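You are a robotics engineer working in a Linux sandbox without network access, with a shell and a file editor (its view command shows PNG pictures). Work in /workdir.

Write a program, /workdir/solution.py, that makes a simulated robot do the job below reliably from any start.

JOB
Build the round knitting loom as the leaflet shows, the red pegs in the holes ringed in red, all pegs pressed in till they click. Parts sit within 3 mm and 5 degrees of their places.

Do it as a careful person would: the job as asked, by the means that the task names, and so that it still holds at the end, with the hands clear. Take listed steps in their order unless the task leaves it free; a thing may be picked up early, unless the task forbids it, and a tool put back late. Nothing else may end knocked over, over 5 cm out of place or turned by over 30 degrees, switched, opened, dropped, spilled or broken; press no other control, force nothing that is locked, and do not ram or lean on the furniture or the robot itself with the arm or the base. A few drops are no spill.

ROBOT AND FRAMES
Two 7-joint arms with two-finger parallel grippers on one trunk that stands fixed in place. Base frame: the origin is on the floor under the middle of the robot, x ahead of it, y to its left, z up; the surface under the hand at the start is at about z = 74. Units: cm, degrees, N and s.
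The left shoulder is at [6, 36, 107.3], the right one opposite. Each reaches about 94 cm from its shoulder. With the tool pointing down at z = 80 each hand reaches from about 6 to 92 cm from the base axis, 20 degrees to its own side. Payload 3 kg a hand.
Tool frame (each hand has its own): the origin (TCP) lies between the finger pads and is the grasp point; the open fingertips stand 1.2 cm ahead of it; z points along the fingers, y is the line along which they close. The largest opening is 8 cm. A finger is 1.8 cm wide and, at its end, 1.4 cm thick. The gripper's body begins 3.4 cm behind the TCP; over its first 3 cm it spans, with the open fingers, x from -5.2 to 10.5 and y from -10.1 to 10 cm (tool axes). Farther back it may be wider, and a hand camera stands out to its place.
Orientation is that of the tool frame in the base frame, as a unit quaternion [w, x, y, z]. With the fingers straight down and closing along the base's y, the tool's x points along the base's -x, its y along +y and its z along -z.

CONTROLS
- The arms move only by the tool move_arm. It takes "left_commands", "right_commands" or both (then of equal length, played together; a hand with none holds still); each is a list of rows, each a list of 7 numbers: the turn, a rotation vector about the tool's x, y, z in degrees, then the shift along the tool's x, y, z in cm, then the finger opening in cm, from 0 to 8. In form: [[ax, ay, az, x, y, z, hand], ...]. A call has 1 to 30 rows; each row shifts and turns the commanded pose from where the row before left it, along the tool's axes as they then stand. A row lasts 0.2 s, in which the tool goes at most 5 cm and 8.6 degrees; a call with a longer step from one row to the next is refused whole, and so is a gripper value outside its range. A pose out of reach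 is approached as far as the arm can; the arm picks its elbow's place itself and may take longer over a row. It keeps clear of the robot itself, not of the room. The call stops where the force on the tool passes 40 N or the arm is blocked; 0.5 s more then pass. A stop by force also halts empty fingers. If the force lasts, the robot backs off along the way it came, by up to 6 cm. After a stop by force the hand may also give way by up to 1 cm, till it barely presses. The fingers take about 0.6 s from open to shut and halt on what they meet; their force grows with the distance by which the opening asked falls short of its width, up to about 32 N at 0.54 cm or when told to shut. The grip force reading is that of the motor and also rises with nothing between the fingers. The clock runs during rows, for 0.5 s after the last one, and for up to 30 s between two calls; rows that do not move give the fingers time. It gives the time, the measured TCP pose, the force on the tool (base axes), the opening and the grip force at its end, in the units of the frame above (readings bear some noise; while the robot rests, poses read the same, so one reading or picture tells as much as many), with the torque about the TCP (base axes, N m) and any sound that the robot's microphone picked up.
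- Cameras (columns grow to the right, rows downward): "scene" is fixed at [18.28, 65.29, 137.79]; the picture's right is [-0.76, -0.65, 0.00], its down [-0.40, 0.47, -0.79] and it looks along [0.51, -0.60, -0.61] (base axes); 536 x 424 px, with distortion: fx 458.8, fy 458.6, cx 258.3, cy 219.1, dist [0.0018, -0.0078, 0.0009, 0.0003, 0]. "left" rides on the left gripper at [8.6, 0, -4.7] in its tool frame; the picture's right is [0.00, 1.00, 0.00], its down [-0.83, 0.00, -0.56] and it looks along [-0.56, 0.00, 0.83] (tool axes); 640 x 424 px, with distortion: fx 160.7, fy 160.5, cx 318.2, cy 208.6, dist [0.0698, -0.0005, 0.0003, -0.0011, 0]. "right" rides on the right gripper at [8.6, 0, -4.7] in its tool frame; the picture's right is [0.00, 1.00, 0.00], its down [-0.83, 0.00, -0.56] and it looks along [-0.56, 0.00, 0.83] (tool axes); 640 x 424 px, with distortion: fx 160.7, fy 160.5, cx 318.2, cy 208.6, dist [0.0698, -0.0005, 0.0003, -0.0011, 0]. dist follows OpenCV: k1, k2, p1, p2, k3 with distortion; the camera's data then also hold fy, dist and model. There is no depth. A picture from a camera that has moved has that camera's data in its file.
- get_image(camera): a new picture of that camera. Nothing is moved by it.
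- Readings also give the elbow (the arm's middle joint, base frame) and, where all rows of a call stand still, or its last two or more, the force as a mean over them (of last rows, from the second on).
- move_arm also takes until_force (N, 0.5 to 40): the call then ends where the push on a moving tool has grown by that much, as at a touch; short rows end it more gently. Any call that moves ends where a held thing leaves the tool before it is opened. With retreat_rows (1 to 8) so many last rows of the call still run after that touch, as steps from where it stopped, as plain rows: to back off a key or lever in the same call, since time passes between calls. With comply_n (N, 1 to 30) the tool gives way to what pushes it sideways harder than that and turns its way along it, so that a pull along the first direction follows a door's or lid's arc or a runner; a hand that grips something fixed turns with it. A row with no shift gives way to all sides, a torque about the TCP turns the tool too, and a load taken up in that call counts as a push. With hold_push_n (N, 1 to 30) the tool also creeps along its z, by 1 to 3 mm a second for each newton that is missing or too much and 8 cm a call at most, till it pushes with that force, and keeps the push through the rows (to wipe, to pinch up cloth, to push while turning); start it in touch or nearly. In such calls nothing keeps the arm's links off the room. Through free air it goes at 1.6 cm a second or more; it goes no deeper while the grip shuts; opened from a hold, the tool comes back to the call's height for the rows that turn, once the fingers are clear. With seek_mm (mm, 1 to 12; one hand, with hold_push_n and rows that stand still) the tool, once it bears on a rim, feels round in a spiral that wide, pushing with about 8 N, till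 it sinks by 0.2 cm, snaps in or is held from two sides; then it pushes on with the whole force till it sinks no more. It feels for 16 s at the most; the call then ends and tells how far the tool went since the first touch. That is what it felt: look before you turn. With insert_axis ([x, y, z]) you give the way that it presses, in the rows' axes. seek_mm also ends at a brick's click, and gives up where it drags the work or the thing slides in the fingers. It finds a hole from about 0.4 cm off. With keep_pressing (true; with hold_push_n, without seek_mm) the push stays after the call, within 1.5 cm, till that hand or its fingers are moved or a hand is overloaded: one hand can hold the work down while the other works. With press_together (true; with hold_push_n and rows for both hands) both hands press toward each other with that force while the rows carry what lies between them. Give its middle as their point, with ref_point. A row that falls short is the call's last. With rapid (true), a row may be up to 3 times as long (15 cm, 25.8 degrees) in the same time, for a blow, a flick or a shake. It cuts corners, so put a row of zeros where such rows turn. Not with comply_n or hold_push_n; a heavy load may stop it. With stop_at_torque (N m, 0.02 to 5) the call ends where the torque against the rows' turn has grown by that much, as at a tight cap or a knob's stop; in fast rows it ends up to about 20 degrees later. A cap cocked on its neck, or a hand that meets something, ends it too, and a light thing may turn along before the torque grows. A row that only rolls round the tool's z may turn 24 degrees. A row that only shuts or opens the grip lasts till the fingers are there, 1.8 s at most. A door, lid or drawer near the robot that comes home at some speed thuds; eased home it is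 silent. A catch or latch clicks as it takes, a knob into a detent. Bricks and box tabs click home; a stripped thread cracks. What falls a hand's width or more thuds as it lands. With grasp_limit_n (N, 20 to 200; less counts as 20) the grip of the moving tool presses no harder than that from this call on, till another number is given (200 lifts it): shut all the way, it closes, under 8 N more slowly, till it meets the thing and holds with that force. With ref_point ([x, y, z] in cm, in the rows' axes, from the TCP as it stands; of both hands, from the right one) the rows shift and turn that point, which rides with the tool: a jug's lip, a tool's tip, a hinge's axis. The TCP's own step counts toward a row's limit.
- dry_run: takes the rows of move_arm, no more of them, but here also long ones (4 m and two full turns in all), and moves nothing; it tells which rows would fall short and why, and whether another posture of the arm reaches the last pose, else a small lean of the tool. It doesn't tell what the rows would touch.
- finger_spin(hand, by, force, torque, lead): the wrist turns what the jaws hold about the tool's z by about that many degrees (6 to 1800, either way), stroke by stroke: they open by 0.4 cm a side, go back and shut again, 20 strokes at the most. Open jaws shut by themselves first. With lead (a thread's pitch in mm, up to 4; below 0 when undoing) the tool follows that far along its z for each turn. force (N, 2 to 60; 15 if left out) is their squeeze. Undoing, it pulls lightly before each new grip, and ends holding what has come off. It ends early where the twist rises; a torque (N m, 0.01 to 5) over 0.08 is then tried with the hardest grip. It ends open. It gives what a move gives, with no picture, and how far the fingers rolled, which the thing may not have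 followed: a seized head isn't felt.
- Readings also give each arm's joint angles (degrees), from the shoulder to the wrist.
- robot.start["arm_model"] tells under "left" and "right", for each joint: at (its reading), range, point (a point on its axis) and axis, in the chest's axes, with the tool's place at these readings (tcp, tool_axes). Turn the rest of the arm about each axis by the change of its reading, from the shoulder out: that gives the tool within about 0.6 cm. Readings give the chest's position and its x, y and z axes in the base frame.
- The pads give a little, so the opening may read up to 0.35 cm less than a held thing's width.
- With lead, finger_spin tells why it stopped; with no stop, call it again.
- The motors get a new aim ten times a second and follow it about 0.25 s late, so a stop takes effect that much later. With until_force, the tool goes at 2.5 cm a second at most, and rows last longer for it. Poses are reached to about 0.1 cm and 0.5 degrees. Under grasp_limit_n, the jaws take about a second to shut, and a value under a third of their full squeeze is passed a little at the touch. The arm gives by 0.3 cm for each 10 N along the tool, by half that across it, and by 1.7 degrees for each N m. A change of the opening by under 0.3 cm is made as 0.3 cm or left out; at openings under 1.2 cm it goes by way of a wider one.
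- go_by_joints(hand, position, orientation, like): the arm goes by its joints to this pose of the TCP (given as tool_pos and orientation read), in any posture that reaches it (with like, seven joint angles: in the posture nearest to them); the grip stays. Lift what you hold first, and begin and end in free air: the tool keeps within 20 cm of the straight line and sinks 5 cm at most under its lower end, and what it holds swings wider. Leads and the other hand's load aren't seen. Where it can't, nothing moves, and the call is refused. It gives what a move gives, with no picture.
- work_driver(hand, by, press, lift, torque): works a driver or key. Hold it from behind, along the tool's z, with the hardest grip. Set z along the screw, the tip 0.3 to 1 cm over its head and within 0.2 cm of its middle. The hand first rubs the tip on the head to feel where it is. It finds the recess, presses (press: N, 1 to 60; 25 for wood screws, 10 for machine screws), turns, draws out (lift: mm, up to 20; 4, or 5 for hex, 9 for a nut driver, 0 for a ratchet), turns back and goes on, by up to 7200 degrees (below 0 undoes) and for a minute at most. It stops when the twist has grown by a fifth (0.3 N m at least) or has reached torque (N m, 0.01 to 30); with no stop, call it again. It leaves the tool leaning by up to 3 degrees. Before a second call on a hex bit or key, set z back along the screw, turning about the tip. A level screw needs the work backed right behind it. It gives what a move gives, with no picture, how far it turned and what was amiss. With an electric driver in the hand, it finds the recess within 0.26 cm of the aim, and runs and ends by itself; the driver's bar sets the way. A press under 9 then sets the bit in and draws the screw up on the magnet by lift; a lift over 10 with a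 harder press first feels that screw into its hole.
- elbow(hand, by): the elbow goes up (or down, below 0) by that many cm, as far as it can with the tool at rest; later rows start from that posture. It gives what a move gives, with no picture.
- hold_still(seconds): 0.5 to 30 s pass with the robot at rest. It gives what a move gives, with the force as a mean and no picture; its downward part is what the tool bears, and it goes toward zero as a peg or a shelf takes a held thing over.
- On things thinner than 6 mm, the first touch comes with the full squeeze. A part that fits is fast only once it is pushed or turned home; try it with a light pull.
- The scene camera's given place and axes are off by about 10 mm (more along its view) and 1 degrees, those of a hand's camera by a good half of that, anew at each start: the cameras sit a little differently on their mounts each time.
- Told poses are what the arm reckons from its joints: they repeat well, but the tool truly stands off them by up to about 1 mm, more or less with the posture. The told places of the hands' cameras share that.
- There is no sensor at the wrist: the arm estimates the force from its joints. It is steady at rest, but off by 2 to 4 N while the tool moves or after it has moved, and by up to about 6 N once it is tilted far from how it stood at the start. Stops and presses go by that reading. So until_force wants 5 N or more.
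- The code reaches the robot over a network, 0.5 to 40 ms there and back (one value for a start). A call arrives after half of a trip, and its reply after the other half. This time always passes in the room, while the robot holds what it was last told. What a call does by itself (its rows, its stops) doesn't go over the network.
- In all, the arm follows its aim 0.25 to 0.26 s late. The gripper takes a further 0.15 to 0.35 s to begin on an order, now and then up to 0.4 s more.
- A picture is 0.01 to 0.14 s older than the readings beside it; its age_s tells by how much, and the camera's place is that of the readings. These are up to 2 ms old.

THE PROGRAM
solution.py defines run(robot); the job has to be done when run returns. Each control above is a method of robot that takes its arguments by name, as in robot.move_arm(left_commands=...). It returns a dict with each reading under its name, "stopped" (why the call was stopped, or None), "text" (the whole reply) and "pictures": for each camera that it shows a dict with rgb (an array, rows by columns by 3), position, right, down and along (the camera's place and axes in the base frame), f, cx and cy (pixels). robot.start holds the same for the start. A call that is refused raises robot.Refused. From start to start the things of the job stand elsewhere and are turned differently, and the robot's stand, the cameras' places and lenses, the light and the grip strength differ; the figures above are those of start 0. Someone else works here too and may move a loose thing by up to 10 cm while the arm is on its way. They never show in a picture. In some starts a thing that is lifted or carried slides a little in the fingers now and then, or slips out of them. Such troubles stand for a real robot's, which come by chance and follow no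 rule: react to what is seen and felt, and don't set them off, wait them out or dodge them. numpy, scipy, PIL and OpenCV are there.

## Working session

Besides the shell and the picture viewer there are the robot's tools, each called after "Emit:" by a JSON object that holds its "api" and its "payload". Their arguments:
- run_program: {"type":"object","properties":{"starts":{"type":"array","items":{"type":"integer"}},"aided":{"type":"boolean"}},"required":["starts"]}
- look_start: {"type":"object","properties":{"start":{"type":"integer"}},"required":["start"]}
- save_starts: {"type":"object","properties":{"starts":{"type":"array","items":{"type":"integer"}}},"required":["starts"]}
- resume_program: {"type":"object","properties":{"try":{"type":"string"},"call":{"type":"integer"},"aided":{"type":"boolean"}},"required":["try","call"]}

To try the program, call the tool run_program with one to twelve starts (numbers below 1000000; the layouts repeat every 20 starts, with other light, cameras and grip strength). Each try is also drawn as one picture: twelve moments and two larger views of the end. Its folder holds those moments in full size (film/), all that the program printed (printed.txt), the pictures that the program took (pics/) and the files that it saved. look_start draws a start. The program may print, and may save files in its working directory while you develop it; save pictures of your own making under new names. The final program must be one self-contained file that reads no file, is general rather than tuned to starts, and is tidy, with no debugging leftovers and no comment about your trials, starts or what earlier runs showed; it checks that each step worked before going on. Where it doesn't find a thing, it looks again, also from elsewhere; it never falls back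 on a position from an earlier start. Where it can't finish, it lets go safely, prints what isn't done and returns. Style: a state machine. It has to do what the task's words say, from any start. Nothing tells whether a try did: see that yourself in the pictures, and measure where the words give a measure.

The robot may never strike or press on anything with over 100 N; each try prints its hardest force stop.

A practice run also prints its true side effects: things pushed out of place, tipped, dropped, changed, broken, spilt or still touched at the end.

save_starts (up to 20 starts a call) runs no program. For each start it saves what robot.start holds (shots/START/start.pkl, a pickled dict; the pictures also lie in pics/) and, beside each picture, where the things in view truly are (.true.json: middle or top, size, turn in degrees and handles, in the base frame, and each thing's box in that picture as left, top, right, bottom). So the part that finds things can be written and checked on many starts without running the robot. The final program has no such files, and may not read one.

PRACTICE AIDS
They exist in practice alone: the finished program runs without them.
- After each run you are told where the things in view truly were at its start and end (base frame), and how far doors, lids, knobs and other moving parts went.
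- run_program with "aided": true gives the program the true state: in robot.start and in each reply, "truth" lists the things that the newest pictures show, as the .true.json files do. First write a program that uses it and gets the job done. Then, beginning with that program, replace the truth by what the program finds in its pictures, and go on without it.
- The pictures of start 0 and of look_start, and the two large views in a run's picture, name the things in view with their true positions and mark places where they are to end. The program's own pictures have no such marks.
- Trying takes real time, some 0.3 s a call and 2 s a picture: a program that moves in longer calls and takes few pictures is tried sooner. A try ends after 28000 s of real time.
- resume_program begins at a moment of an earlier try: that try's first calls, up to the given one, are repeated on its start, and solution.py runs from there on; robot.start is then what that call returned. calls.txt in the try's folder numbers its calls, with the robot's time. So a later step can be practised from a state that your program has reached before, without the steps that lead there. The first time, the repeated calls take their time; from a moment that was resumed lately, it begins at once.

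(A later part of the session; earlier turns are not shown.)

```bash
        print('   rim height', round(arm.height_over(bench.seat(quarter)), 2), arm.force, np.round((inverse(bench.seat(quarter)) @ arm.pose @ arm.in_hand)[:2, 3], 2))  #D
        if arm.height_over(bench.seat(quarter)) > 0.5:
            arm.seek()
            print('   rim sought', round(arm.height_over(bench.seat(quarter)), 2), arm.force, np.round((inverse(bench.seat(quarter)) @ arm.pose @ arm.in_hand)[:2, 3], 2))  #D
        if arm.height_over(bench.seat(quarter)) > 0.6:
            arm.rise(3.0)
            return State.SEAT_RIM
        self.let_go(9.0)
        view = arm.look()
        bench.rims.add(quarter)
        self.loom_lost = not bench.follow_loom(view)
        rim, agreeing = fit(view, bench.seat(quarter), RIM_MARKS, (0.3, 0.3, 0.3, 1, 1, 2), (0.6, 0.3))
        print('   rim seated', agreeing, np.round((inverse(bench.seat(quarter)) @ rim)[:3, 3], 2), round(bench.off_seat(rim, quarter), 2))  #D
        if self.loom_lost or agreeing < 4 or bench.off_seat(rim, quarter) > 0.35:
            bench.rims.remove(quarter)
        return State.CHOOSE

    def lay_rim(self):
        """Lays the rim in the hand on the mat."""
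        arm, bench = self.arm, self.bench
        rest = plan_rim_rest(arm, bench)
        if rest is None:
            return State.GIVE_UP
        if not self.travel(arm.carrying(shifted(rest, 3 * UP))):
            return State.CHOOSE if self.lost_part() else State.LAY_RIM
        self.measure_rim()
        arm.move(arm.carrying(shifted(rest, -0.5 * UP)), pace=0.5, until_force=7)
        bench.loose_rims.append(rest)
        self.let_go(6.0)
        return State.CHOOSE

    # ------------------------------------------------------------ states: the pegs

    def find_pegs(self):
        """Finds the holder, and which of its places hold a peg of which colour."""
        self.use(self.right)
        bench, holder, stock = self.bench, None, {}
        bench.forget_stock()
        for turned in (0, 70, -70):
            centre = bench.holder[:3, 3]
            view = self.look_at(centre, 23, 2, turned + self.swerve(State.FIND_PEGS) / 2)
            if view and holder is None:
                holder = find_holder(view, centre, 13)
            if view and holder is not None:
                seen = {place: head_colour(view, holder, top) for place, top in enumerate(HOLDER_PLACES)}
                stock.update({place: colour for place, colour in seen.items() if colour})
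                if len(stock) + len(bench.pegs) >= 16:
                    break
        print('   pegs', ''.join(stock.get(place, '-')[0] for place in range(16)))  #D
        if holder is None:
            return State.FIND_PEGS
        bench.holder, bench.stock = holder, stock
        return State.CHOOSE

    def pick_peg(self):
        """Draws a peg of the colour that is due out of the holder."""
        arm, bench = self.use(self.right), self.bench
        plan = plan_peg(arm, bench, self.colour)
        if plan is None:
            return State.FIND_PEGS
        place, yaw, grip = plan
        if not self.travel(shifted(bench.in_holder(place, yaw) @ grip, PEG_HOVER * UP), PEG.opening):
            return State.FIND_PEGS
        view = arm.look()
        if not bench.follow_holder(view) or head_colour(view, bench.holder, HOLDER_PLACES[place]) not in (self.colour, None):
            return State.FIND_PEGS
        peg = bench.in_holder(place, yaw)
        if not self.take(PEG, peg @ grip, 3.8 * UP):
            return State.FIND_PEGS
        del bench.stock[place]
        arm.in_hand = inverse(arm.pose) @ peg
        arm.in_hand[1, 3] = 0.0
        arm.move(shifted(peg @ grip, 3 * UP), pace=1.0)
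        return State.SEAT_PEG

    def seat_peg(self):
        """Puts the peg in the hand into its hole and presses it till it clicks."""
        arm, bench = self.arm, self.bench
        hole = bench.next_hole(self.colour)
        yaws = peg_yaws(arm, bench.relief(), bench.in_loom(hole), inverse(arm.in_hand), True)
        if not yaws or self.visits[State.SEAT_PEG] % 4 == 0:
            return State.STOW_PEG
        yaw = min(yaws, key=yaws.get)
        if not self.travel(arm.carrying(shifted(bench.in_loom(hole, yaw), PEG_HOVER * UP))):
            return State.FIND_PEGS if self.lost_part() else State.SEAT_PEG
        if not bench.follow_loom(self.measure_peg()):
            return State.FIND_LOOM
        home, clicks = bench.in_loom(hole, yaw), arm.clicks
        if not self.enter(home):
            return State.SEAT_PEG
        down = shifted(arm.aim, -arm.height_over(home) * UP)
        for beyond in (0.6, 1.5):
            if arm.clicks == clicks:
                arm.move(shifted(down, -beyond * UP), pace=0.3, until_force=24)
                print('   pressed', hole, round(arm.height_over(home), 2), arm.force, arm.clicks - clicks)  #D
        bench.pegs.add(hole)
        if arm.clicks > clicks:
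            bench.clicked.add(hole)
        self.let_go(4.5)
        return State.CHOOSE

    def press_peg(self):
        """Presses a peg that has not clicked, with the shut fingers on its head."""
        arm, bench = self.use(self.right), self.bench
        hole = min(bench.pegs - bench.clicked, key=lambda hole: self.presses[hole])
        grip = frame(1.2 * UP, tool_axes(0))
        yaws = peg_yaws(arm, bench.relief(), bench.in_loom(hole), shifted(grip, 0.3 * UP), False)
        yaw = min(yaws, key=yaws.get, default=0.0)
        if not self.travel(shifted(bench.in_loom(hole, yaw) @ grip, 6 * UP), 0.0):
            return State.PRESS_PEG
        if not bench.follow_loom(arm.look()):
            return State.FIND_LOOM
        touching, clicks = bench.in_loom(hole, yaw) @ grip, arm.clicks
        arm.move(shifted(touching, 2.8 * UP), shifted(touching, -1.0 * UP), pace=0.3, until_force=28)
        print('   pressed head', hole, round((arm.pose - touching)[2, 3], 2), arm.force, arm.clicks - clicks)  #D
        self.presses[hole] += 1
        if arm.clicks > clicks:
            bench.clicked.add(hole)
        elif (arm.pose - touching)[2, 3] < -0.6:
            bench.pegs.remove(hole)
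            del self.presses[hole]
        arm.move(shifted(touching, 4 * UP), pace=2.0)
        return State.CHOOSE

    def find_stray(self):
        """Looks for a peg that has fallen, and then at it from two sides."""
        self.use(self.right)
        bench = self.bench
        self.colour = bench.missing()[0]
        loom, holder = bench.loom[:3, 3], bench.holder[:3, 3]
        middle = (loom + holder) / 2
        for place in (middle, holder, loom, middle - (14, 0, 0), middle + (14, 0, 0), holder - (0, 20, 0), loom + (0, 20, 0)):
            view = self.look_at(place, 25, turned=self.swerve(State.FIND_STRAY))
            guesses = bench.find_stray(view, self.colour, place) if view else []
            if guesses:
                centre = carry(guesses[0], -PEG_LENGTH / 2 * UP)
                views = [view] + [self.look_at(centre, 16, 7, turned) for turned in (-45, 45)]
                fits = [fit_peg([view for view in views if view], guess, (1.2, 0.8, 0.8, 10, 25, 0), (1, 1, 1, 10, 10, 1))
                        for guess in guesses]
                self.stray, contrast = max(fits, key=lambda entry: entry[1])
                print('   stray', [round(c, 2) for _, c in fits], np.round(carry(self.stray, -3.25 * UP), 2), np.round(self.stray[:3, 2], 2))  #D
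                if contrast > 0.3:
                    return State.PICK_STRAY
        return State.FIND_PEGS

    def pick_stray(self):
        """Takes the fallen peg, with whichever hand can also stand it in the holder."""
        for arm in (self.right, self.left):
            grip = plan_stray(arm, self.bench, self.stray)
            if grip is not None:
                break
        else:
            return State.CHOOSE
        self.use(arm)
        if not self.travel(shifted(self.stray @ grip, 6 * UP), PEG.opening):
            return State.CHOOSE
        peg, contrast = fit_peg([arm.look()], self.stray, (0.1, 0.5, 0.5, 6, 2, 0), (0.05, 0.3, 0.3, 3, 1, 1))
        print('   stray again', round(contrast, 2), np.round(carry(peg, -3.25 * UP), 2))  #D
        if contrast < 0.3 or not self.take(PEG, peg @ grip, 2.5 * UP):
            return State.CHOOSE
        arm.in_hand = inverse(grip)
        arm.rise(3.0)
        return State.STOW_PEG

    def stow_peg(self):
        """Stands the peg in the hand in the holder, to take it again by a plain grip."""
        arm, bench = self.arm, self.bench
        plan = plan_stow(arm, bench, inverse(arm.in_hand))
        if plan is None:
            return State.GIVE_UP
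        print('   stow', plan)  #D
        if not self.travel(arm.carrying(shifted(bench.in_holder(*plan), PEG_HOVER * UP))):
            return State.FIND_PEGS if self.lost_part() else State.STOW_PEG
        bench.follow_holder(self.measure_peg())
        if not self.enter(bench.in_holder(*plan)):
            return State.STOW_PEG
        self.let_go(6.0)
        return State.FIND_PEGS

    # ------------------------------------------------------------ states: the end

    def inspect(self):
        """Checks from above that every hole has a peg of its colour."""
        bench, unseen = self.bench, set(range(16))
        for turned in (-50, 50, 0):
            view = self.look_at(bench.loom[:3, 3], 22, 6, turned + self.swerve(State.INSPECT) / 2)
            if not view or not bench.follow_loom(view):
                return State.FIND_LOOM
            unseen -= {hole for hole in unseen if head_colour(view, bench.loom, LOOM_PLACES[hole]) == colour_for(hole)}
            print('   inspect', unseen)  #D
            if not unseen:
                return State.FINISH
        bench.clicked -= unseen
        return State.CHOOSE

    def give_up(self):
        """Puts down what is still in the hand."""
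        arm = self.arm
        if arm.part is RIM:
            self.lay_rim()
        elif arm.part is PEG:
            self.stow_peg()
        if arm.part:
            over_mat = self.bench.mat[:3, 3] + 10 * UP
            self.travel(frame(over_mat if arm is self.left else self.bench.loom[:3, 3] + 14 * UP, arm.pose[:3, :3]))
            arm.move(frame((*arm.pose[:2, 3], TABLE_Z), arm.pose[:3, :3]), pace=0.5, until_force=7)
            self.let_go(8.0)
        return State.FINISH

    def finish(self):
        """Takes the hand clear."""
        self.travel(self.arm.rest)
        return State.END


def run(robot):
    Job(robot).run()
E
python - <<'E'
def sub(p,a,b,n=1):
    s=open(p).read(); assert s.count(a)>=1,(p,a); open(p,'w').write(s.replace(a,b) if n==0 else s.replace(a,b,n))
p='/workdir/src/f_bench.py'
sub(p,'''    def seat(self, quarter):
        return self.loom @ RIM_SEATS[quarter]
''','''    def phase(self):
        return "rims" if len(self.rims) < 4 else "pegs"

    def seat(self, quarter):
        return self.loom @ RIM_SEATS[quarter]

    def off_seat(self, rim, quarter):
        """How far a rim's outer holes are from where they belong on a quarter."""
        return norm(carry(rim, RIM_ENDS) - carry(self.seat(quarter), RIM_ENDS)).max()
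''')
sub(p,'''            away, quarter = min((norm(carry(rim, RIM_ENDS) - carry(self.seat(quarter), RIM_ENDS)).max(), quarter)
                                for quarter in range(4))
''','''            away, quarter = min((self.off_seat(rim, quarter), quarter) for quarter in range(4))
''')
sub(p,'''    def next_hole(''','''    def forget_stock(self):
        """Counts every place of the holder as taken, by a peg of unknown colour."""
        self.stock = dict.fromkeys(range(16))

    def next_hole(''')
p='/workdir/src/g_plan.py'
sub(p,'def loom_site(bench, phase):\n    """The nearest place for the loom at which the arms can work on it, and how bad the present one is."""','def loom_site(bench):\n    """The nearest place for the loom at which the arms can work on it, or None if it is at one."""')
sub(p,'needs[phase]','needs[bench.phase()]')
sub(p,"'   site', phase,","'   site', bench.phase(),")
p='/workdir/dev/rec.py'
sub(p,"in_hand=JOB.in_hand, load=JOB.load is not None, plan=None if JOB.plan is None else tuple(JOB.plan))","in_hand=arm.in_hand, load=arm.part is not None)")
E
dev/build.sh; python -m pyflakes solution.py 2>/dev/null | head
```

```text
1729 solution.py
```

```bash
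cd /workdir; ls; wc -l src/*.py; cat dev/build.sh; cat dev/rec.py
```

```text
__pycache__
dev
pics
runs
shots
solution.py
src
src_v1
start0
tmp
   55 src/a_head.py
  100 src/b_geom.py
   66 src/c_view.py
  122 src/d1_marks.py
  155 src/d2_things.py
   73 src/d3_pegs.py
  138 src/e_arm.py
  228 src/f_bench.py
  194 src/g_plan.py
  552 src/h_job.py
 1683 total
#!/bin/bash
cd /workdir
if [ "$1" = final ]; then cat src/*.py | grep -v '  #D$' > solution.py; else cat src/*.py dev/rec.py > solution.py; fi
python -m py_compile solution.py && wc -l solution.py


# ---- development recorder (not part of the final program)
import pickle, zlib, traceback
class Rec:
    def __init__(s, robot):
        s._r = robot; s.Refused = robot.Refused; s.start = robot.start; s.log = [('start', {}, robot.start)]
    def __getattr__(s, name):
        f = getattr(s._r, name)
        def call(**kw):
            r = f(**kw)
            s.log.append((name, kw, r))
            return r
        return call
_run = run
def run(robot):
    rec = Rec(robot)
    import builtins, io
    buf = io.StringIO(); old = builtins.print
    def myprint(*a, **k): old('%4d' % (len(rec.log) - 1), *a, file=buf)
    globals()['print'] = myprint
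    try:
        _run(rec)
    except Exception:
        old(traceback.format_exc()[-900:]); myprint(traceback.format_exc())
    finally:
        open('trace.txt', 'w').write(buf.getvalue()); old(buf.getvalue().splitlines()[-1])
        out = []
        for n, kw, r in rec.log:
            r = dict(r)
            if r.get('pictures'):
                r['pictures'] = {c: dict(p, rgb=cv2.imencode('.png', np.ascontiguousarray(p['rgb']))[1]) for c, p in r['pictures'].items()}
            out.append((n, kw, r))
        pickle.dump(out, open('rec.pkl', 'wb'))
_Job = Job
class Job(_Job):
    def __init__(s, robot):
        super().__init__(robot); global JOB; JOB = s
_look = Arm.look
def _logged_look(arm):
    v = _look(arm)
    b = JOB.bench
    import copy
    arm.robot.log[-1][2]['state'] = dict(mount=arm.mount.copy(), tone=arm.table_tone, bench=copy.deepcopy(vars(b)), in_hand=arm.in_hand, load=arm.part is not None)
    return v
Arm.look = _logged_look
```

```bash
cd /workdir; cat src/a_head.py src/b_geom.py src/c_view.py src/d1_marks.py
```

```text
"""Builds the round knitting loom: base ring, four quarter rims, red pegs, white pegs.

Units are cm, degrees and N. Poses are 4x4 matrices in the robot's base frame.
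"""
import collections
import enum
import itertools
import math

import cv2
import numpy as np
from scipy.optimize import least_squares
from scipy.spatial.transform import Rotation

# The table and what stands on it.
TABLE_Z = 74.0
MAT_Z = TABLE_Z + 1.2
MAT_HALF = (14.5, 9.5)
HOLDER_Z = TABLE_Z + 3.1
HOLDER_HALF = (9.7, 9.7)
HOLDER_PITCH = 4.8
HOLDER_PEG_TOP = TABLE_Z + 7.2
LEAFLET_HALF_WIDTH = 21.0
LEAFLET_LEAN = 25.0

# The kit.
RING_Z = TABLE_Z + 1.7
RING_RADII = (6.0, 10.8)
RIM_RADII = (6.6, 10.4)
RIM_HEIGHT = 1.6
RIM_HALF_ANGLE = 44.3
HOLE_CIRCLE = 8.5
HOLE_ANGLES = -33.75 + 22.5 * np.arange(16)
PEG_LENGTH = 6.5
PEG_STEM = 2.4
SEATED_PEG_TOP = TABLE_Z + 7.4

# The robot.
SHOULDER = {"left": np.array([6.0, 36.0, 107.3]), "right": np.array([6.0, -36.0, 107.3])}
TWIST_RANGE = {"left": (-209.0, 119.0), "right": (-119.0, 209.0)}
ARM_LENGTH = 71.9
FLAT_REACH = 78.6
WRIST_ALONG, WRIST_ASIDE = 20.7, 8.8
CAMERA_PLACE = np.array([8.56, 0.0, -4.67])
CAMERA_TILT = 34.2
UP = np.array([0.0, 0.0, 1.0])
POINT_DOWN = np.diag([-1.0, 1.0, -1.0])
STILL = (0.0,) * 6

# How the work is done.
PEG_GRIP_DEPTH = 2.0
PEG_HOVER = 7.5
PATIENCE = 8


# ---------------------------------------------------------------- geometry

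def turn(vector):
    """Rotation matrix of a rotation vector in degrees."""
    return Rotation.from_rotvec(np.array(vector, float), degrees=True).as_matrix()


def turn_vector(matrix):
    return Rotation.from_matrix(matrix[:3, :3]).as_rotvec(degrees=True)


def frame(place=(0, 0, 0), axes=None):
    pose = np.eye(4)
    pose[:3, 3] = place
    if axes is not None:
        pose[:3, :3] = axes
    return pose


def level(x, y, z, yaw):
    return frame((x, y, z), turn((0, 0, yaw)))


def shifted(pose, by):
    return frame(pose[:3, 3] + np.asarray(by, float), pose[:3, :3])


def nudged(pose, step):
    """The pose moved by (x, y, z, turn about x, y, z) in its own axes."""
    return pose @ frame(step[:3], turn(step[3:]))


def inverse(pose):
    return frame(-pose[:3, :3].T @ pose[:3, 3], pose[:3, :3].T)


def carry(pose, points):
    return np.asarray(points, float) @ pose[:3, :3].T + pose[:3, 3]


def polar(radius, angle, z=0.0):
    radius, angle, z = np.broadcast_arrays(radius, np.radians(angle), z)
    return np.stack([radius * np.cos(angle), radius * np.sin(angle), z], -1).astype(float)


def bearing(vector):
    return math.degrees(math.atan2(vector[1], vector[0]))


def wrap(angle, period=360.0):
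    return (angle + period / 2) % period - period / 2


def norm(vector):
    return np.linalg.norm(vector, axis=-1)


def swing(start, end):
    """The shortest rotation vector that takes one unit vector to another."""
    axis = np.cross(start, end)
    return axis / max(norm(axis), 1e-9) * math.degrees(math.atan2(norm(axis), np.dot(start, end)))


def tool_axes(yaw, lean=0.0):
    """Fingers down, turned by yaw; a positive lean lifts the camera's side."""
    return turn((0, 0, yaw)) @ POINT_DOWN @ turn((0, lean, 0))


def tilt_and_yaw(pose):
    tilt = swing(-UP, pose[:3, 2])
    return tilt, bearing(turn(-tilt) @ -pose[:3, 0])


def square_grid(half, cell):
    steps = cell * np.arange(-round(half / cell), round(half / cell) + 1)
    x, y = np.meshgrid(steps, steps)
    return np.dstack([x, y, np.zeros_like(x)])


def circle(radius, count, z=0.0):
    return polar(radius, np.arange(count) * 360 / count, z)


def rectangle(half_x, half_y, spacing=0.5):
    """Points along the outline of a rectangle."""
    corners = np.array([(-half_x, -half_y, 0), (half_x, -half_y, 0), (half_x, half_y, 0), (-half_x, half_y, 0)])
    return np.vstack([np.linspace(a, b, math.ceil(norm(b - a) / spacing), endpoint=False)
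                      for a, b in zip(corners, np.roll(corners, -1, 0))])


def sheet(xs, ys, spacing, z=0.0):
    """Points all over a level rectangle that spans the two ranges."""
    x, y = np.meshgrid(*(np.linspace(a, b, math.ceil((b - a) / spacing) + 1) for a, b in (xs, ys)))
    return np.column_stack([x.ravel(), y.ravel(), np.full(x.size, z)])


def sector(radii, half_angle, spacing, z=0.0):
    """Points all over a part of a flat ring."""
    points = sheet(radii, np.radians((-half_angle, half_angle)) * radii[1], spacing)
    return polar(points[:, 0], np.degrees(points[:, 1] / radii[1]), z)


# ---------------------------------------------------------------- pictures

class View:
    """A picture from a hand camera, with the tool pose at which it was taken.

    Its colours are kept as tones: ln(R/G), ln(G/B) and ln(G), less those of the table.
    """

    def __init__(self, picture, tool_place, gap, mount, table_tone=0.0):
        light = np.log(picture["rgb"][..., :3].astype(np.float32) + 4)
        red, green, blue = np.moveaxis(light, -1, 0)
        self.tone = np.dstack([red - green, green - blue, green]) - np.float32(table_tone)
        self.lens = np.array([picture["f"], picture.get("fy", picture["f"])], float)
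        self.middle = np.array([picture["cx"], picture["cy"]], float)
        self.dist = np.array(picture.get("dist", np.zeros(5)), float)
        axes = Rotation.from_matrix(np.array([picture["right"], picture["down"], picture["along"]]).T).as_matrix()
        self.seat = frame(CAMERA_PLACE, turn((0, -CAMERA_TILT, 0)) @ turn((0, 0, 90)))
        self.tool = frame(tool_place, axes @ self.seat[:3, :3].T)
        self.remount(mount)
        self.clear = np.ones(self.tone.shape[:2], np.uint8)
        for outline in hand_outlines(gap):
            cv2.fillPoly(self.clear, [self.project(carry(self.tool, outline)).astype(np.int32)], 0)
        self.clear = cv2.erode(self.clear, np.ones((5, 5) if np.any(mount) else (21, 21), np.uint8))

    def remount(self, mount):
        self.camera = nudged(self.tool @ self.seat, mount)
        self.eye = self.camera[:3, 3]

    def project(self, points):
        local = (np.asarray(points, float) - self.eye) @ self.camera[:3, :3]
        flat = local[..., :2] / np.maximum(local[..., 2:], 0.2 * norm(local)[..., None])
        x, y = flat[..., 0], flat[..., 1]
        k1, k2, p1, p2, k3 = self.dist
        r2 = x * x + y * y
        gain = 1 + r2 * (k1 + r2 * (k2 + r2 * k3))
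        bent = np.stack([x * gain + 2 * p1 * x * y + p2 * (r2 + 2 * x * x),
                         y * gain + p1 * (r2 + 2 * y * y) + 2 * p2 * x * y], -1)
        ahead = local[..., 2:] > 0.2 * norm(local)[..., None]
        return np.where(ahead, self.lens * bent + self.middle, 5000.0 * np.sign(flat + 1e-9))

    def hide(self, points, radius=6):
        """Leaves out the part of the picture that a cloud of points covers."""
        for pixel in self.project(points).astype(int):
            cv2.circle(self.clear, tuple(map(int, pixel)), radius, 0, -1)

    def sample(self, points):
        """The tones at a table of points, and which of the points the camera sees."""
        pixels = self.project(points).astype(np.float32)
        tone = cv2.remap(self.tone, pixels, None, cv2.INTER_LINEAR, borderMode=cv2.BORDER_REPLICATE)
        return tone, cv2.remap(self.clear, pixels, None, cv2.INTER_NEAREST) > 0

    def patch(self, pose, half, cell):
        """The picture laid onto the xy plane of a pose: rows go with y, columns with x."""
        return self.sample(carry(pose, square_grid(half, cell)))


def hand_outlines(gap):
    """What the hand hides from its own camera, as outlines in the tool frame."""
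    across = np.linspace(-10, 10, 21)
    yield [(3.0, y, -3.7) for y in across] + [(3.0, y, -7.0) for y in across[::-1]]
    for sign in (-1, 1):
        yield [(x, sign * (gap / 2 + y), z) for x, y, z in
               [(0.9, 0, 1.1), (0.9, 0.9, 1.1), (1.0, 1.8, -1.2), (1.1, 2.7, -3.8), (1.1, 0.6, -3.8),
                (-1.0, 0.6, -3.8), (-0.9, 0, -0.8), (-0.9, 0, 1.1)]]


# ---------------------------------------------------------------- finding and measuring

def ramp(value, zero, one):
    return np.clip((value - zero) / (one - zero), 0, 1)


def redness(tone, cell=None):
    return ramp(tone[..., 0], 0.2, 0.4)


def walnut(tone, cell=None):
    return ramp(tone[..., 0], 0.02, 0.1) * ramp(tone[..., 2], -0.05, -0.3) * ramp(tone[..., 1], -0.3, -0.2)


def slate(tone, cell=None):
    return ramp(tone[..., 0], -0.1, -0.18) * ramp(tone[..., 1], -0.1, -0.22) * ramp(tone[..., 2], 0.45, 0.15)


def whiteness(tone, cell=None):
    return ramp(tone[..., 1], -0.12, -0.24) * ramp(tone[..., 2], -0.15, 0.15)


def hole_shade(tone):
    return -np.exp(tone[..., 0] + tone[..., 2])


def white_shade(tone):
    return np.exp(tone[..., 2] - tone[..., 1])


def red_shade(tone):
    return 0.5 + np.exp(tone[..., 2]) * np.maximum(np.expm1(tone[..., 0]), 0)


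def stands_out(shade, width, cell):
    """How far a shade rises above its surroundings, in spots and stripes narrower than a width."""
    disc = cv2.getStructuringElement(cv2.MORPH_ELLIPSE, (2 * round(width / cell / 2) + 1,) * 2)
    return cv2.morphologyEx(shade, cv2.MORPH_TOPHAT, disc)


def disc_match(shade, radius, cell):
    """How much each place looks like the middle of a disc that stands out, from -1 to 1."""
    disc = ramp(norm(square_grid(1.55 * radius, cell)), radius + 0.1, radius - 0.1).astype(np.float32)
    shade = cv2.copyMakeBorder(shade.astype(np.float32), *[len(disc) // 2] * 4, cv2.BORDER_REPLICATE)
    mean = cv2.blur(shade, disc.shape)
    spread = np.sqrt(np.maximum(cv2.blur(shade * shade, disc.shape) - mean * mean, 0))
    match = cv2.filter2D(shade, -1, (disc - disc.mean()) / (disc.std() * disc.size))
    inner = slice(len(disc) // 2, -(len(disc) // 2))
    return (match / np.hypot(spread, 0.04 * np.abs(mean) + 1e-3))[inner, inner]


def search(view, layers, centre, reach, yaws, cell):
    """The best match of a level pattern near a centre, as score, x, y and yaw.

    A layer of the pattern is a height, a measure of evidence, points and their total weight.
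    """
    extent = max(norm(points[:, :2]).max() for _, _, points, _ in layers) + cell
    size = round(extent / cell)
    maps = {}
    for height, evidence, _, _ in layers:
        if (height, evidence) not in maps:
            tone, seen = view.patch(frame((*centre[:2], height)), (round(reach / cell) + size) * cell, cell)
            maps[height, evidence] = np.float32(evidence(tone, cell) * seen)
    best = (-np.inf, 0.0, 0.0, 0.0)
    for yaw in yaws:
        kernels = {key: np.zeros((2 * size + 1,) * 2, np.float32) for key in maps}
        for height, evidence, points, weight in layers:
            cells = np.round(points @ turn((0, 0, -yaw)) / cell).astype(int) + size
            np.add.at(kernels[height, evidence], (cells[:, 1], cells[:, 0]), weight / len(points))
        total = sum(cv2.matchTemplate(maps[key], kernels[key], cv2.TM_CCORR) for key in maps)
        _, score, _, place = cv2.minMaxLoc(total)
        best = max(best, (score, *(centre[:2] + cell * (np.array(place) - len(total) // 2)), yaw))
    return best


Mark = collections.namedtuple("Mark", "place radius shade")


def spot(view, pose, mark, slack):
    """The pixel at which a round mark shows near its expected place, or None."""
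    cell = mark.radius / 9
    at = pose @ frame(mark.place)
    tone, seen = view.patch(at, slack + 1.55 * mark.radius, cell)
    match = disc_match(mark.shade(tone), mark.radius, cell)
    away = norm(square_grid(slack + 1.55 * mark.radius, cell))
    seen = cv2.erode(np.uint8(seen), np.ones((19, 19), np.uint8)) > 0
    row, column = np.unravel_index(np.where(seen & (away <= slack), match, -1).argmax(), match.shape)
    near = match[row - 1:row + 2, column - 1:column + 2]
    if near.shape != (3, 3) or not seen[row, column] or not 0.55 < near[1, 1] == near.max():
        return None
    fine = [(a - c) / (2 * (a - 2 * b + c) - 1e-9) for a, b, c in (near[1], near[:, 1])]
    return view.project(carry(at, (*(cell * (np.array([column, row]) + fine - len(match) // 2)), 0.0)))


def spot_all(view, pose, marks, slack):
    """The places and the pixels of those marks that show."""
    found = [(mark.place, spot(view, pose, mark, slack)) for mark in marks]
    found = [(*place, *pixel) for place, pixel in found if pixel is not None]
    return np.hsplit(np.reshape(found, (-1, 5)), [3])


def fit(view, start, marks, leeway, slacks):
    """Moves a pose until its marks meet the picture; gives the pose and how many marks agree.

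    leeway tells how far the pose is expected to be off along and about each of its axes.
    """
    leeway, step, agreeing = np.array(leeway, float), np.zeros(6), 0
    for slack in slacks:
        places, pixels = spot_all(view, nudged(start, step * leeway), marks, slack)
        if len(places) < 2:
            return start, 0

        def misses(step):
            return view.project(carry(nudged(start, step * leeway), places)) - pixels

        for loss, scale in (("soft_l1", 3.0), ("cauchy", 2.0)):
            step = least_squares(lambda step: np.r_[misses(step).ravel() / 0.3, step], step,
                                 loss=loss, f_scale=scale).x
        agreeing = int(np.sum(norm(misses(step)) < 1.2))
    return nudged(start, step * leeway), agreeing
```

```bash
cd /workdir; cat src/d2_things.py src/d3_pegs.py src/e_arm.py
```

```text
RING_MARKS = [Mark(place, 0.43, hole_shade) for place in polar(HOLE_CIRCLE, HOLE_ANGLES, -0.07)]


def table_tone(view):
    """The table's colour: the commonest of the yellowish ones in front of the robot."""
    tone, seen = view.patch(frame((68, view.eye[1], TABLE_Z)), 40, 0.5)
    band = np.abs(square_grid(40, 0.5)[..., 0]) < 12
    tones = tone[seen & band]
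    return np.median(tones[tones[:, 1] > np.percentile(tones[:, 1], 85) - 0.12], axis=0)


def find_ring(view, near, reach):
    """Roughly where the bare base ring is, by its dark wood, or None."""
    layers = [(RING_Z, walnut, np.vstack([circle(r, 60) for r in (6.6, 7.4, 9.5, 10.2)]), 1.0),
              (RING_Z, walnut, np.vstack([circle(4.4, 40), circle(12.6, 80)]), -1.0)]
    score, x, y, _ = search(view, layers, near, reach, [0.0], 0.25)
    print('   ring', round(score, 2), x, y)  #D
    return np.array([x, y, RING_Z]) if score > 0.25 else None


def hole_evidence(tone, cell):
    return cv2.dilate(disc_match(hole_shade(tone), 0.42, cell), np.ones((3, 3), np.uint8))


def sight_ring(view, near, yaw):
    """The ring's holes in a picture from a camera whose mount is not known yet."""
    centre = find_ring(view, near, 4.0)
    if centre is None:
        return None
    matches = []
    for rise in np.arange(-2.0, 2.1, 0.5):
        lifted = centre + (view.eye - centre) * rise / (view.eye[2] - RING_Z)
        layers = [(lifted[2], hole_evidence, polar(HOLE_CIRCLE, HOLE_ANGLES), 1.0)]
        matches.append((*search(view, layers, lifted, 1.3, yaw + np.arange(-11.25, 11.25, 1.5), 0.1), lifted[2]))
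    _, x, y, yaw, z = max(matches)
    pose, agreeing = fit(view, level(x, y, z, yaw), RING_MARKS, (1, 1, 1, 1.5, 1.5, 3), (0.6, 0.4))
    print('   sight', np.round(max(matches), 2), agreeing)  #D
    return pose if agreeing >= 8 else None


def calibrate(views, poses):
    """How a camera sits on its mount and where the ring is, or None if the views disagree."""
    sightings = [spot_all(view, pose, RING_MARKS, 0.3) for view, pose in zip(views, poses)]
    start = level(*poses[0][:2, 3], RING_Z, bearing(poses[0][:, 0]))

    def ring_of(guess):
        return nudged(start, (guess[6], guess[7], 0, 0, 0, guess[8]))

    def misses(guess):
        for view in views:
            view.remount(guess[:6])
        return np.vstack([view.project(carry(ring_of(guess), places)) - pixels
                          for view, (places, pixels) in zip(views, sightings)])

    guess = least_squares(lambda guess: np.r_[misses(guess).ravel() / 0.3, guess[:6] / 0.7], np.zeros(9),
                          loss="soft_l1", f_scale=2.0).x
    print('   calib', np.round(guess[:6], 2), np.round(np.percentile(norm(misses(guess)), [50, 80, 100]), 2))  #D
    return (guess[:6], ring_of(guess)) if np.percentile(norm(misses(guess)), 80) < 0.8 else None


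def grain_strength(view, ring):
    """How strongly the wood of the bare ring is streaked along the pose's x axis."""
    tone, seen = view.patch(ring, RING_RADII[1], 0.1)
    grid = square_grid(RING_RADII[1], 0.1)
    plain = np.float32(seen & (np.abs(np.abs(norm(grid) - HOLE_CIRCLE) - 1.35) < 0.65))
    shade = (tone[..., 2] + tone[..., 0] / 2) * plain
    fine, coarse = (cv2.GaussianBlur(shade, (0, 0), sigma) / (cv2.GaussianBlur(plain, (0, 0), sigma) + 1e-6)
                    for sigma in (0.8, 5.0))
    streaks = np.clip(fine - coarse, -0.1, 0.1) * plain
    return (sum(np.sum(streaks * np.roll(streaks, step, 1)) for step in range(5, 14))
            / sum(np.sum(streaks ** 2 * np.roll(plain, step, 1)) + 1e-6 for step in range(5, 14)))


def along_grain(views, ring):
    """The ring's pose with x along its grain: the rims belong on its x and y axes."""
    poses = [ring @ level(0, 0, 0, 22.5 * k) for k in range(8)]
    print('   grain', np.round([np.mean([grain_strength(view, pose) for view in views]) for pose in poses], 2))  #D
    return max(poses, key=lambda pose: sum(grain_strength(view, pose) for view in views))


def find_table_edge(view, before):
    """The x of the table's front edge: the farthest line before the kit along which the colour steps."""
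    xs, ys = np.arange(before - 28, before, 0.25), view.eye[1] + np.arange(-45, 45, 1.0)
    tone, seen = view.sample(np.dstack([*np.meshgrid(xs, ys), np.full((len(ys), len(xs)), TABLE_Z)]))
    tone = cv2.blur(tone, (3, 3)) * (2.0, 2.0, 1.0)
    step = np.percentile(norm(tone[:, 6:] - tone[:, :-6]) * seen[:, 6:] * seen[:, :-6], 35, axis=0)
    last = np.flatnonzero(step >= min(0.2, 0.7 * step.max()))[-1]
    first = max(last - 7, 0)
    print('   edge', np.round(step.max(), 2), np.round(step[first:last + 1].max(), 2), np.round(step[last + 3:].max(initial=0), 2))  #D
    return xs[3 + first + step[first:last + 1].argmax()]


def find_slab(view, half, height, near, reach):
    """The pose of a slate-coloured rectangle, or None."""
    layers = [(height, slate, rectangle(half[0] - 0.8, half[1] - 0.8), 1.0),
              (height, slate, rectangle(half[0] + 0.8, half[1] + 0.8), -0.5),
              (height, slate, rectangle(half[0] + 3.0, half[1] + 3.0), -0.5)]
    score, x, y, yaw = search(view, layers, near, reach, np.arange(-44, 45, 2.0), 0.4)
    print('   slab', round(score, 2))  #D
    return level(x, y, height, yaw) if score > 0.3 else None


def find_leaflet(view):
    """The middle of the leaflet's lower edge, with x pointing behind it, or None."""
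    def line(x, first, last):
        return np.linspace((x, first, 0), (x, last, 0), 60)

    width = LEAFLET_HALF_WIDTH
    ends = np.vstack([line(1.0, width + 1, width + 3), line(1.0, -width - 3, -width - 1)])
    layers = [(TABLE_Z, whiteness, np.vstack([line(x, 0.5 - width, width - 0.5) for x in (0.8, 1.6)]), 1.0),
              (TABLE_Z, whiteness, np.vstack([line(x, -width, width) for x in (-0.8, -1.6)]), -0.8),
              (TABLE_Z, whiteness, ends, -0.2)]
    score, x, y, yaw = search(view, layers, np.array([96.0, 5.0]), 20, np.arange(-24, 25, 1.5), 0.4)
    print('   leaflet', round(score, 2))  #D
    return level(x, y, TABLE_Z, yaw) if score > 0.3 else None


RIM_MARKS = [Mark(polar(HOLE_CIRCLE, angle, -0.05) - (HOLE_CIRCLE, 0, 0), radius, hole_shade) for angle, radius in
             [(-33.75, 0.41), (-22.5, 0.33), (-11.25, 0.41), (11.25, 0.41), (22.5, 0.33), (33.75, 0.41)]]


def find_rims(view, near, reach):
    """The poses of the rims that show near a place, each told by its red ring and its row of holes."""
    cell, plane = 0.1, frame((*near[:2], MAT_Z + 1.2))
    tone, seen = view.patch(plane, reach + 11, cell)
    holes = np.pad(hole_evidence(tone, cell) * seen, 1)
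    red = seen & (stands_out(cv2.blur(tone[..., 0], (3, 3)), 3.4, cell) > 0.16) & (tone[..., 0] > 0.1)
    red = cv2.morphologyEx(np.uint8(red), cv2.MORPH_CLOSE, np.ones((7, 7)))
    _, _, boxes, middles = cv2.connectedComponentsWithStats(red)
    grid = np.array(list(itertools.product(np.arange(0, 360, 1.5), np.arange(-28, 29, 7.0), (-20.0, 0.0, 20.0))))
    axes = Rotation.from_euler("ZXY", grid, degrees=True).as_matrix()
    offsets = np.einsum("nij,kj->nki", axes, [mark.place - RIM_MARKS[0].place for mark in RIM_MARKS[1:]])
    rims = []
    for (_, _, width, depth, area), middle in zip(boxes[1:], middles[1:]):
        middle = carry(plane, (*(cell * (middle - len(red) // 2)), 0.0))
        if not (100 < area < 600 and max(width, depth) < 34 and norm(middle - near) < reach + 5):
            continue
        guesses = []
        for height in np.arange(TABLE_Z + 1.6, MAT_Z + 4.0, 0.6):
            origin = middle + (view.eye - middle) * (height - middle[2]) / (view.eye[2] - middle[2])
            rays = origin + offsets - view.eye
            flat = view.eye[:2] + rays[..., :2] * (middle[2] - view.eye[2]) / rays[..., 2:]
            cells = np.clip(np.round((flat - near[:2]) / cell).astype(int) + len(holes) // 2, 0, len(holes) - 1)
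            score = holes[cells[..., 1], cells[..., 0]].mean(1) - 0.003 * norm(grid[:, 1:])
            lowest = height + np.minimum(offsets[..., 2].min(1), 0)
            score[np.abs(lowest - TABLE_Z - 2.6) > 1.1] = -1
            guesses.append((score.max(), frame(origin, axes[score.argmax()]) @ frame(-RIM_MARKS[0].place)))
        score, guess = max(guesses, key=lambda entry: entry[0])
        rim, agreeing = fit(view, guess, RIM_MARKS, (0.5, 0.5, 0.5, 5, 5, 3), (0.45, 0.3))
        print('   rim', area, np.round(middle[:2], 1), round(score, 2), agreeing)  #D
        if score > 0.4 and agreeing >= 5:
            rims.append(rim)
    return rims


def peg_edges():
    """Points on the edges that a peg shows to an eye along +x, and the directions across these edges.

    A peg's frame has its origin on top of the head, and its z points from the tip to the head.
    """
    rows = [(0.0, 0.53, angle, -0.2, 1.0) for angle in (140, 165, 195, 220)]
    rows += [(0.0, 0.53, angle, 0.2, -1.0) for angle in (-40, -15, 15, 40)]
    rows += [(0.42, 0.8, angle, 0.2, -1.0) for angle in (-35, -12, 12, 35)]
    rows += [(PEG_LENGTH, 0.27, angle, 1.0, -1.0) for angle in (-50, -30, -10, 10, 30, 50)]
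    sides = [(0.15, 0.63, 100, 0.7), (0.28, 0.72, 100, 0.7), (0.42, 0.8, 85, 0.0), (0.58, 0.73, 75, -0.4),
             (3.8, 0.65, 87, 0.0), (4.0, 0.65, 87, 0.0), (4.1, 0.65, 50, -1.0), (4.1, 0.65, 62, -1.0)]
    sides += [(depth, 0.4, 88, 0.0) for depth in (5.0, 5.4, 5.8, 6.2)]
    rows += [(depth, radius, sign * angle, 1.0, rise) for depth, radius, angle, rise in sides for sign in (-1, 1)]
    depth, radius, angle, outward, rise = np.array(rows).T
    return polar(radius, angle, -depth), polar(outward, angle, rise)


def edge_contrast(view, pivot, steps, width):
    """How well the picture shows a peg's edges, from 0 to 1, for each step away from a pose of its grip point."""
    facing = turn((0, 0, bearing(carry(inverse(pivot), view.eye))))
    points, directions = (array @ facing.T for array in peg_edges())
    points = points + PEG_GRIP_DEPTH * UP
    across = view.project(carry(pivot, points + 0.05 * directions)) - view.project(carry(pivot, points))
    across *= width / (norm(across)[:, None] + 1e-9)
    pixels = view.project(carry(pivot, points @ turn(-steps[:, 3:]) + steps[:, None, :3]))

    def change(way):
        first, second = (cv2.remap(view.tone, np.float32(pixels + sign * way), None, cv2.INTER_LINEAR)
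                         for sign in (-1, 1))
        return norm((first - second) * (2.5, 2.5, 1.0))

    edge = change(across)
    return np.mean(edge / (0.3 + edge + change(across[:, ::-1] * (1, -1))), axis=1)


def fit_peg(views, start, leeway, usual):
    """Moves a peg's pose until its edges meet the pictures; gives the pose and their contrast.

    leeway and usual tell how far it can be off, and how far it mostly is, along and about its axes.
    """
    pivot, best = start @ frame(-PEG_GRIP_DEPTH * UP), np.zeros(6)
    scatter = np.random.default_rng(0).uniform(-1, 1, (6, 4000, 6))
    for level_, draws in enumerate(scatter):
        steps = best + draws * np.abs(draws) ** 0.5 * leeway * 0.55 ** level_
        contrast = np.mean([edge_contrast(view, pivot, steps, max(2.0 - 0.3 * level_, 1.2)) for view in views], axis=0)
        winner = np.argmax(contrast - 0.012 * np.log1p((steps / usual) ** 2).sum(1))
        best = steps[winner]
    return nudged(pivot, best) @ frame(PEG_GRIP_DEPTH * UP), contrast[winner]


def white_stripe(tone, cell):
    return ramp(stands_out(tone[..., 2] - tone[..., 1], 2.4, cell), 0.15, 0.5)


def red_stripe(tone, cell):
    return ramp(stands_out(tone[..., 0].copy(), 2.4, cell), 0.15, 0.35)


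def find_lying_peg(view, colour, height, near, reach):
    """The pose, with x up, of what looks most like a peg whose axis lies at a height, or None."""
    stripe = red_stripe if colour == "red" else white_stripe
    body = np.vstack([sheet((-0.6, 3.0), (-0.4, 0.4), 0.4), sheet((-3.0, -0.8), (-0.1, 0.1), 0.3)])
    around = np.vstack([rectangle(3.8, 1.2, 0.4)] + [sheet((-3.2, -1.3), (y, y), 0.2) for y in (-0.7, 0.7)])
    layers = [(height, stripe, body, 1.0), (height, stripe, around, -1.0)]
    score, x, y, yaw = search(view, layers, near, reach, range(0, 360, 6), 0.15)
    print('   lying', colour, height, round(score, 2), round(x, 1), round(y, 1), yaw)  #D
    if score < 0.4:
        return None
    return level(x, y, height, yaw) @ frame((PEG_LENGTH / 2, 0, 0), turn((0, 90, 0)) @ turn((0, 0, 180)))


# ---------------------------------------------------------------- arms

def spare_reach(side, pose):
    """How much farther the arm could stretch at this tool pose."""
    flange = pose[:3, 3] - WRIST_ALONG * pose[:3, 2] - SHOULDER[side]
    along = flange @ pose[:3, 2]
    aside = math.sqrt(max(flange @ flange - along ** 2, 0.0))
    return ARM_LENGTH - math.hypot(along, aside - WRIST_ASIDE)


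def twist_of(side, pose, near=None):
    """The tool's yaw against the arm's heading, unwrapped into the wrist's range."""
    if near is None:
        near = sum(TWIST_RANGE[side]) / 2
    heading = bearing(pose[:3, 3] - WRIST_ALONG * pose[:3, 2] - SHOULDER[side])
    return near + wrap(tilt_and_yaw(pose)[1] - heading - near)


def spare_twist(side, pose):
    low, high = TWIST_RANGE[side]
    twist = twist_of(side, pose)
    return min(twist - low, high - twist)


def hand_points(opening):
    """Points on the hand's surface in the tool frame, with a little room around the body."""
    parts = [sheet((-5.2, 3.5), (-10.3, 10.3), 1.0, -3.0), sheet((3.5, 10.7), (-2.2, 2.2), 1.0, -3.0)]
    parts += [rectangle(4.4, 10.3, 1.5) + (-0.8, 0, z) for z in (-5.0, -7.5, -10.0)]
    parts += [rectangle(3.6, 2.2, 1.5) + (7.1, 0, z) for z in (-5.0, -7.0)]
    parts += [circle(6.0, 16, z) for z in (-13.0, -17.0, -21.0, -26.0)]
    for z, thickness in ((1.2, 1.4), (0.0, 1.6), (-1.2, 1.9), (-2.1, 2.3)):
        finger = sheet((-0.9, 0.9), (opening / 2, opening / 2 + thickness), 0.6, z)
        parts += [finger, finger * (1, -1, 1)]
    return np.vstack(parts)


class Arm:
    """One arm with its gripper and camera; keeps track of the commanded pose and of the part in the hand."""

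    def __init__(self, robot, side):
        self.robot, self.side = robot, side
        self.mount, self.calibrated = np.zeros(6), False
        self.part = self.in_hand = None
        self.clicks = 0
        self.read(robot.start)
        self.aim, self.opening = self.pose, min(self.gap, 8.0)
        self.table_tone = table_tone(View(robot.start["pictures"][side], self.pose[:3, 3], self.gap, self.mount))
        self.rest = frame((38.0, 1.42 * SHOULDER[side][1], 102.0), tool_axes(0.55 * SHOULDER[side][1]))

    def read(self, reply):
        w, x, y, z = reply[f"{self.side}_orientation"]
        self.pose = frame(reply[f"{self.side}_tool_pos"], Rotation.from_quat([x, y, z, w]).as_matrix())
        self.gap = reply[f"{self.side}_finger_gap"]
        self.force = np.array(reply[f"{self.side}_ft_force"], float)
        self.stopped = bool(reply.get("stopped"))
        self.clicks += any(sound in str(reply.get("heard")) for sound in ("snap", "click"))

    def look(self):
        picture = self.robot.get_image(camera=self.side)["pictures"][self.side]
        return View(picture, self.pose[:3, 3], self.gap, self.mount, self.table_tone)

    def reaches(self, pose, spare=0.8):
        return spare_reach(self.side, pose) > spare and spare_twist(self.side, pose) > 8

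    def holds(self, part):
        return self.opening == 0 and part.gaps[0] < self.gap < part.gaps[1]

    def carrying(self, pose):
        """The tool pose that brings the part in the hand to a pose."""
        return pose @ inverse(self.in_hand)

    def height_over(self, pose):
        """How far the part in the hand is above a pose."""
        return (self.pose @ self.in_hand - pose)[2, 3]

    def send(self, rows, **options):
        """Plays rows; tells whether they ran to their end."""
        for first in range(0, len(rows), 30):
            part = [[*map(float, row), float(self.opening)] for row in rows[first:first + 30]]
            self.read(self.robot.move_arm(**{f"{self.side}_commands": part}, **options))
            if self.stopped:
                print('   stopped', self.side, self.robot.log[-1][2]['stopped'][11:75], np.round(self.pose[:3, 3], 2), self.force, self.gap)  #D
                self.aim = self.pose
                return False
        return True

    def path(self, start, end, pace):
        """Poses along a straight line, with the wrist turning the way that its range allows."""
        (tilt0, yaw0), (tilt1, yaw1) = tilt_and_yaw(start), tilt_and_yaw(end)
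        twist = twist_of(self.side, end) - twist_of(self.side, start)
        spin = twist + wrap(yaw1 - yaw0 - twist)
        shift = end[:3, 3] - start[:3, 3]
        count = max(1, math.ceil(norm(shift) / pace), math.ceil((abs(spin) + norm(tilt1 - tilt0)) / 8.0))
        return [frame(start[:3, 3] + s * shift, turn(tilt0 + s * (tilt1 - tilt0)) @ tool_axes(yaw0 + s * spin))
                for s in np.arange(1, count + 1) / count]

    def rows_through(self, poses, pace):
        rows, at = [], self.aim
        for pose in poses:
            for following in self.path(at, pose, pace):
                step = inverse(at) @ following
                rows.append([*turn_vector(step), *step[:3, 3]])
                at = following
            rows.append(STILL)
        return rows

    def move(self, *poses, pace=4.0, opening=None, **options):
        """Moves through the poses; tells whether the tool got to the last one."""
        if opening is not None:
            self.opening = opening
        if not self.send(self.rows_through(poses, pace), **options):
            return False
        miss = inverse(poses[-1]) @ self.pose
        arrived = norm(miss[:3, 3]) < 0.3 and norm(turn_vector(miss)) < 1.2
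        share = 0.25 if arrived else 1.0 if norm(self.force) < 5 else 0.0
        self.aim = nudged(poses[-1], share * np.r_[miss[:3, 3], turn_vector(miss)])
        return arrived

    def rise(self, height, pace=1.0):
        self.move(shifted(self.pose, height * UP), pace=pace)

    def seek(self):
        """Feels round for the hole or the dowels under the part in the hand."""
        self.send([STILL] * 3, hold_push_n=8, seek_mm=5, insert_axis=(-self.pose[2, :3]).tolist())
        self.aim = self.pose

    def grip(self, opening):
        self.opening = opening
        self.send([STILL])

    def release(self, opening):
        """Takes the load off the arm, then opens the fingers."""
        if norm(self.force) > 5:
            self.move(self.pose)
        self.grip(opening)
        self.part = None
```

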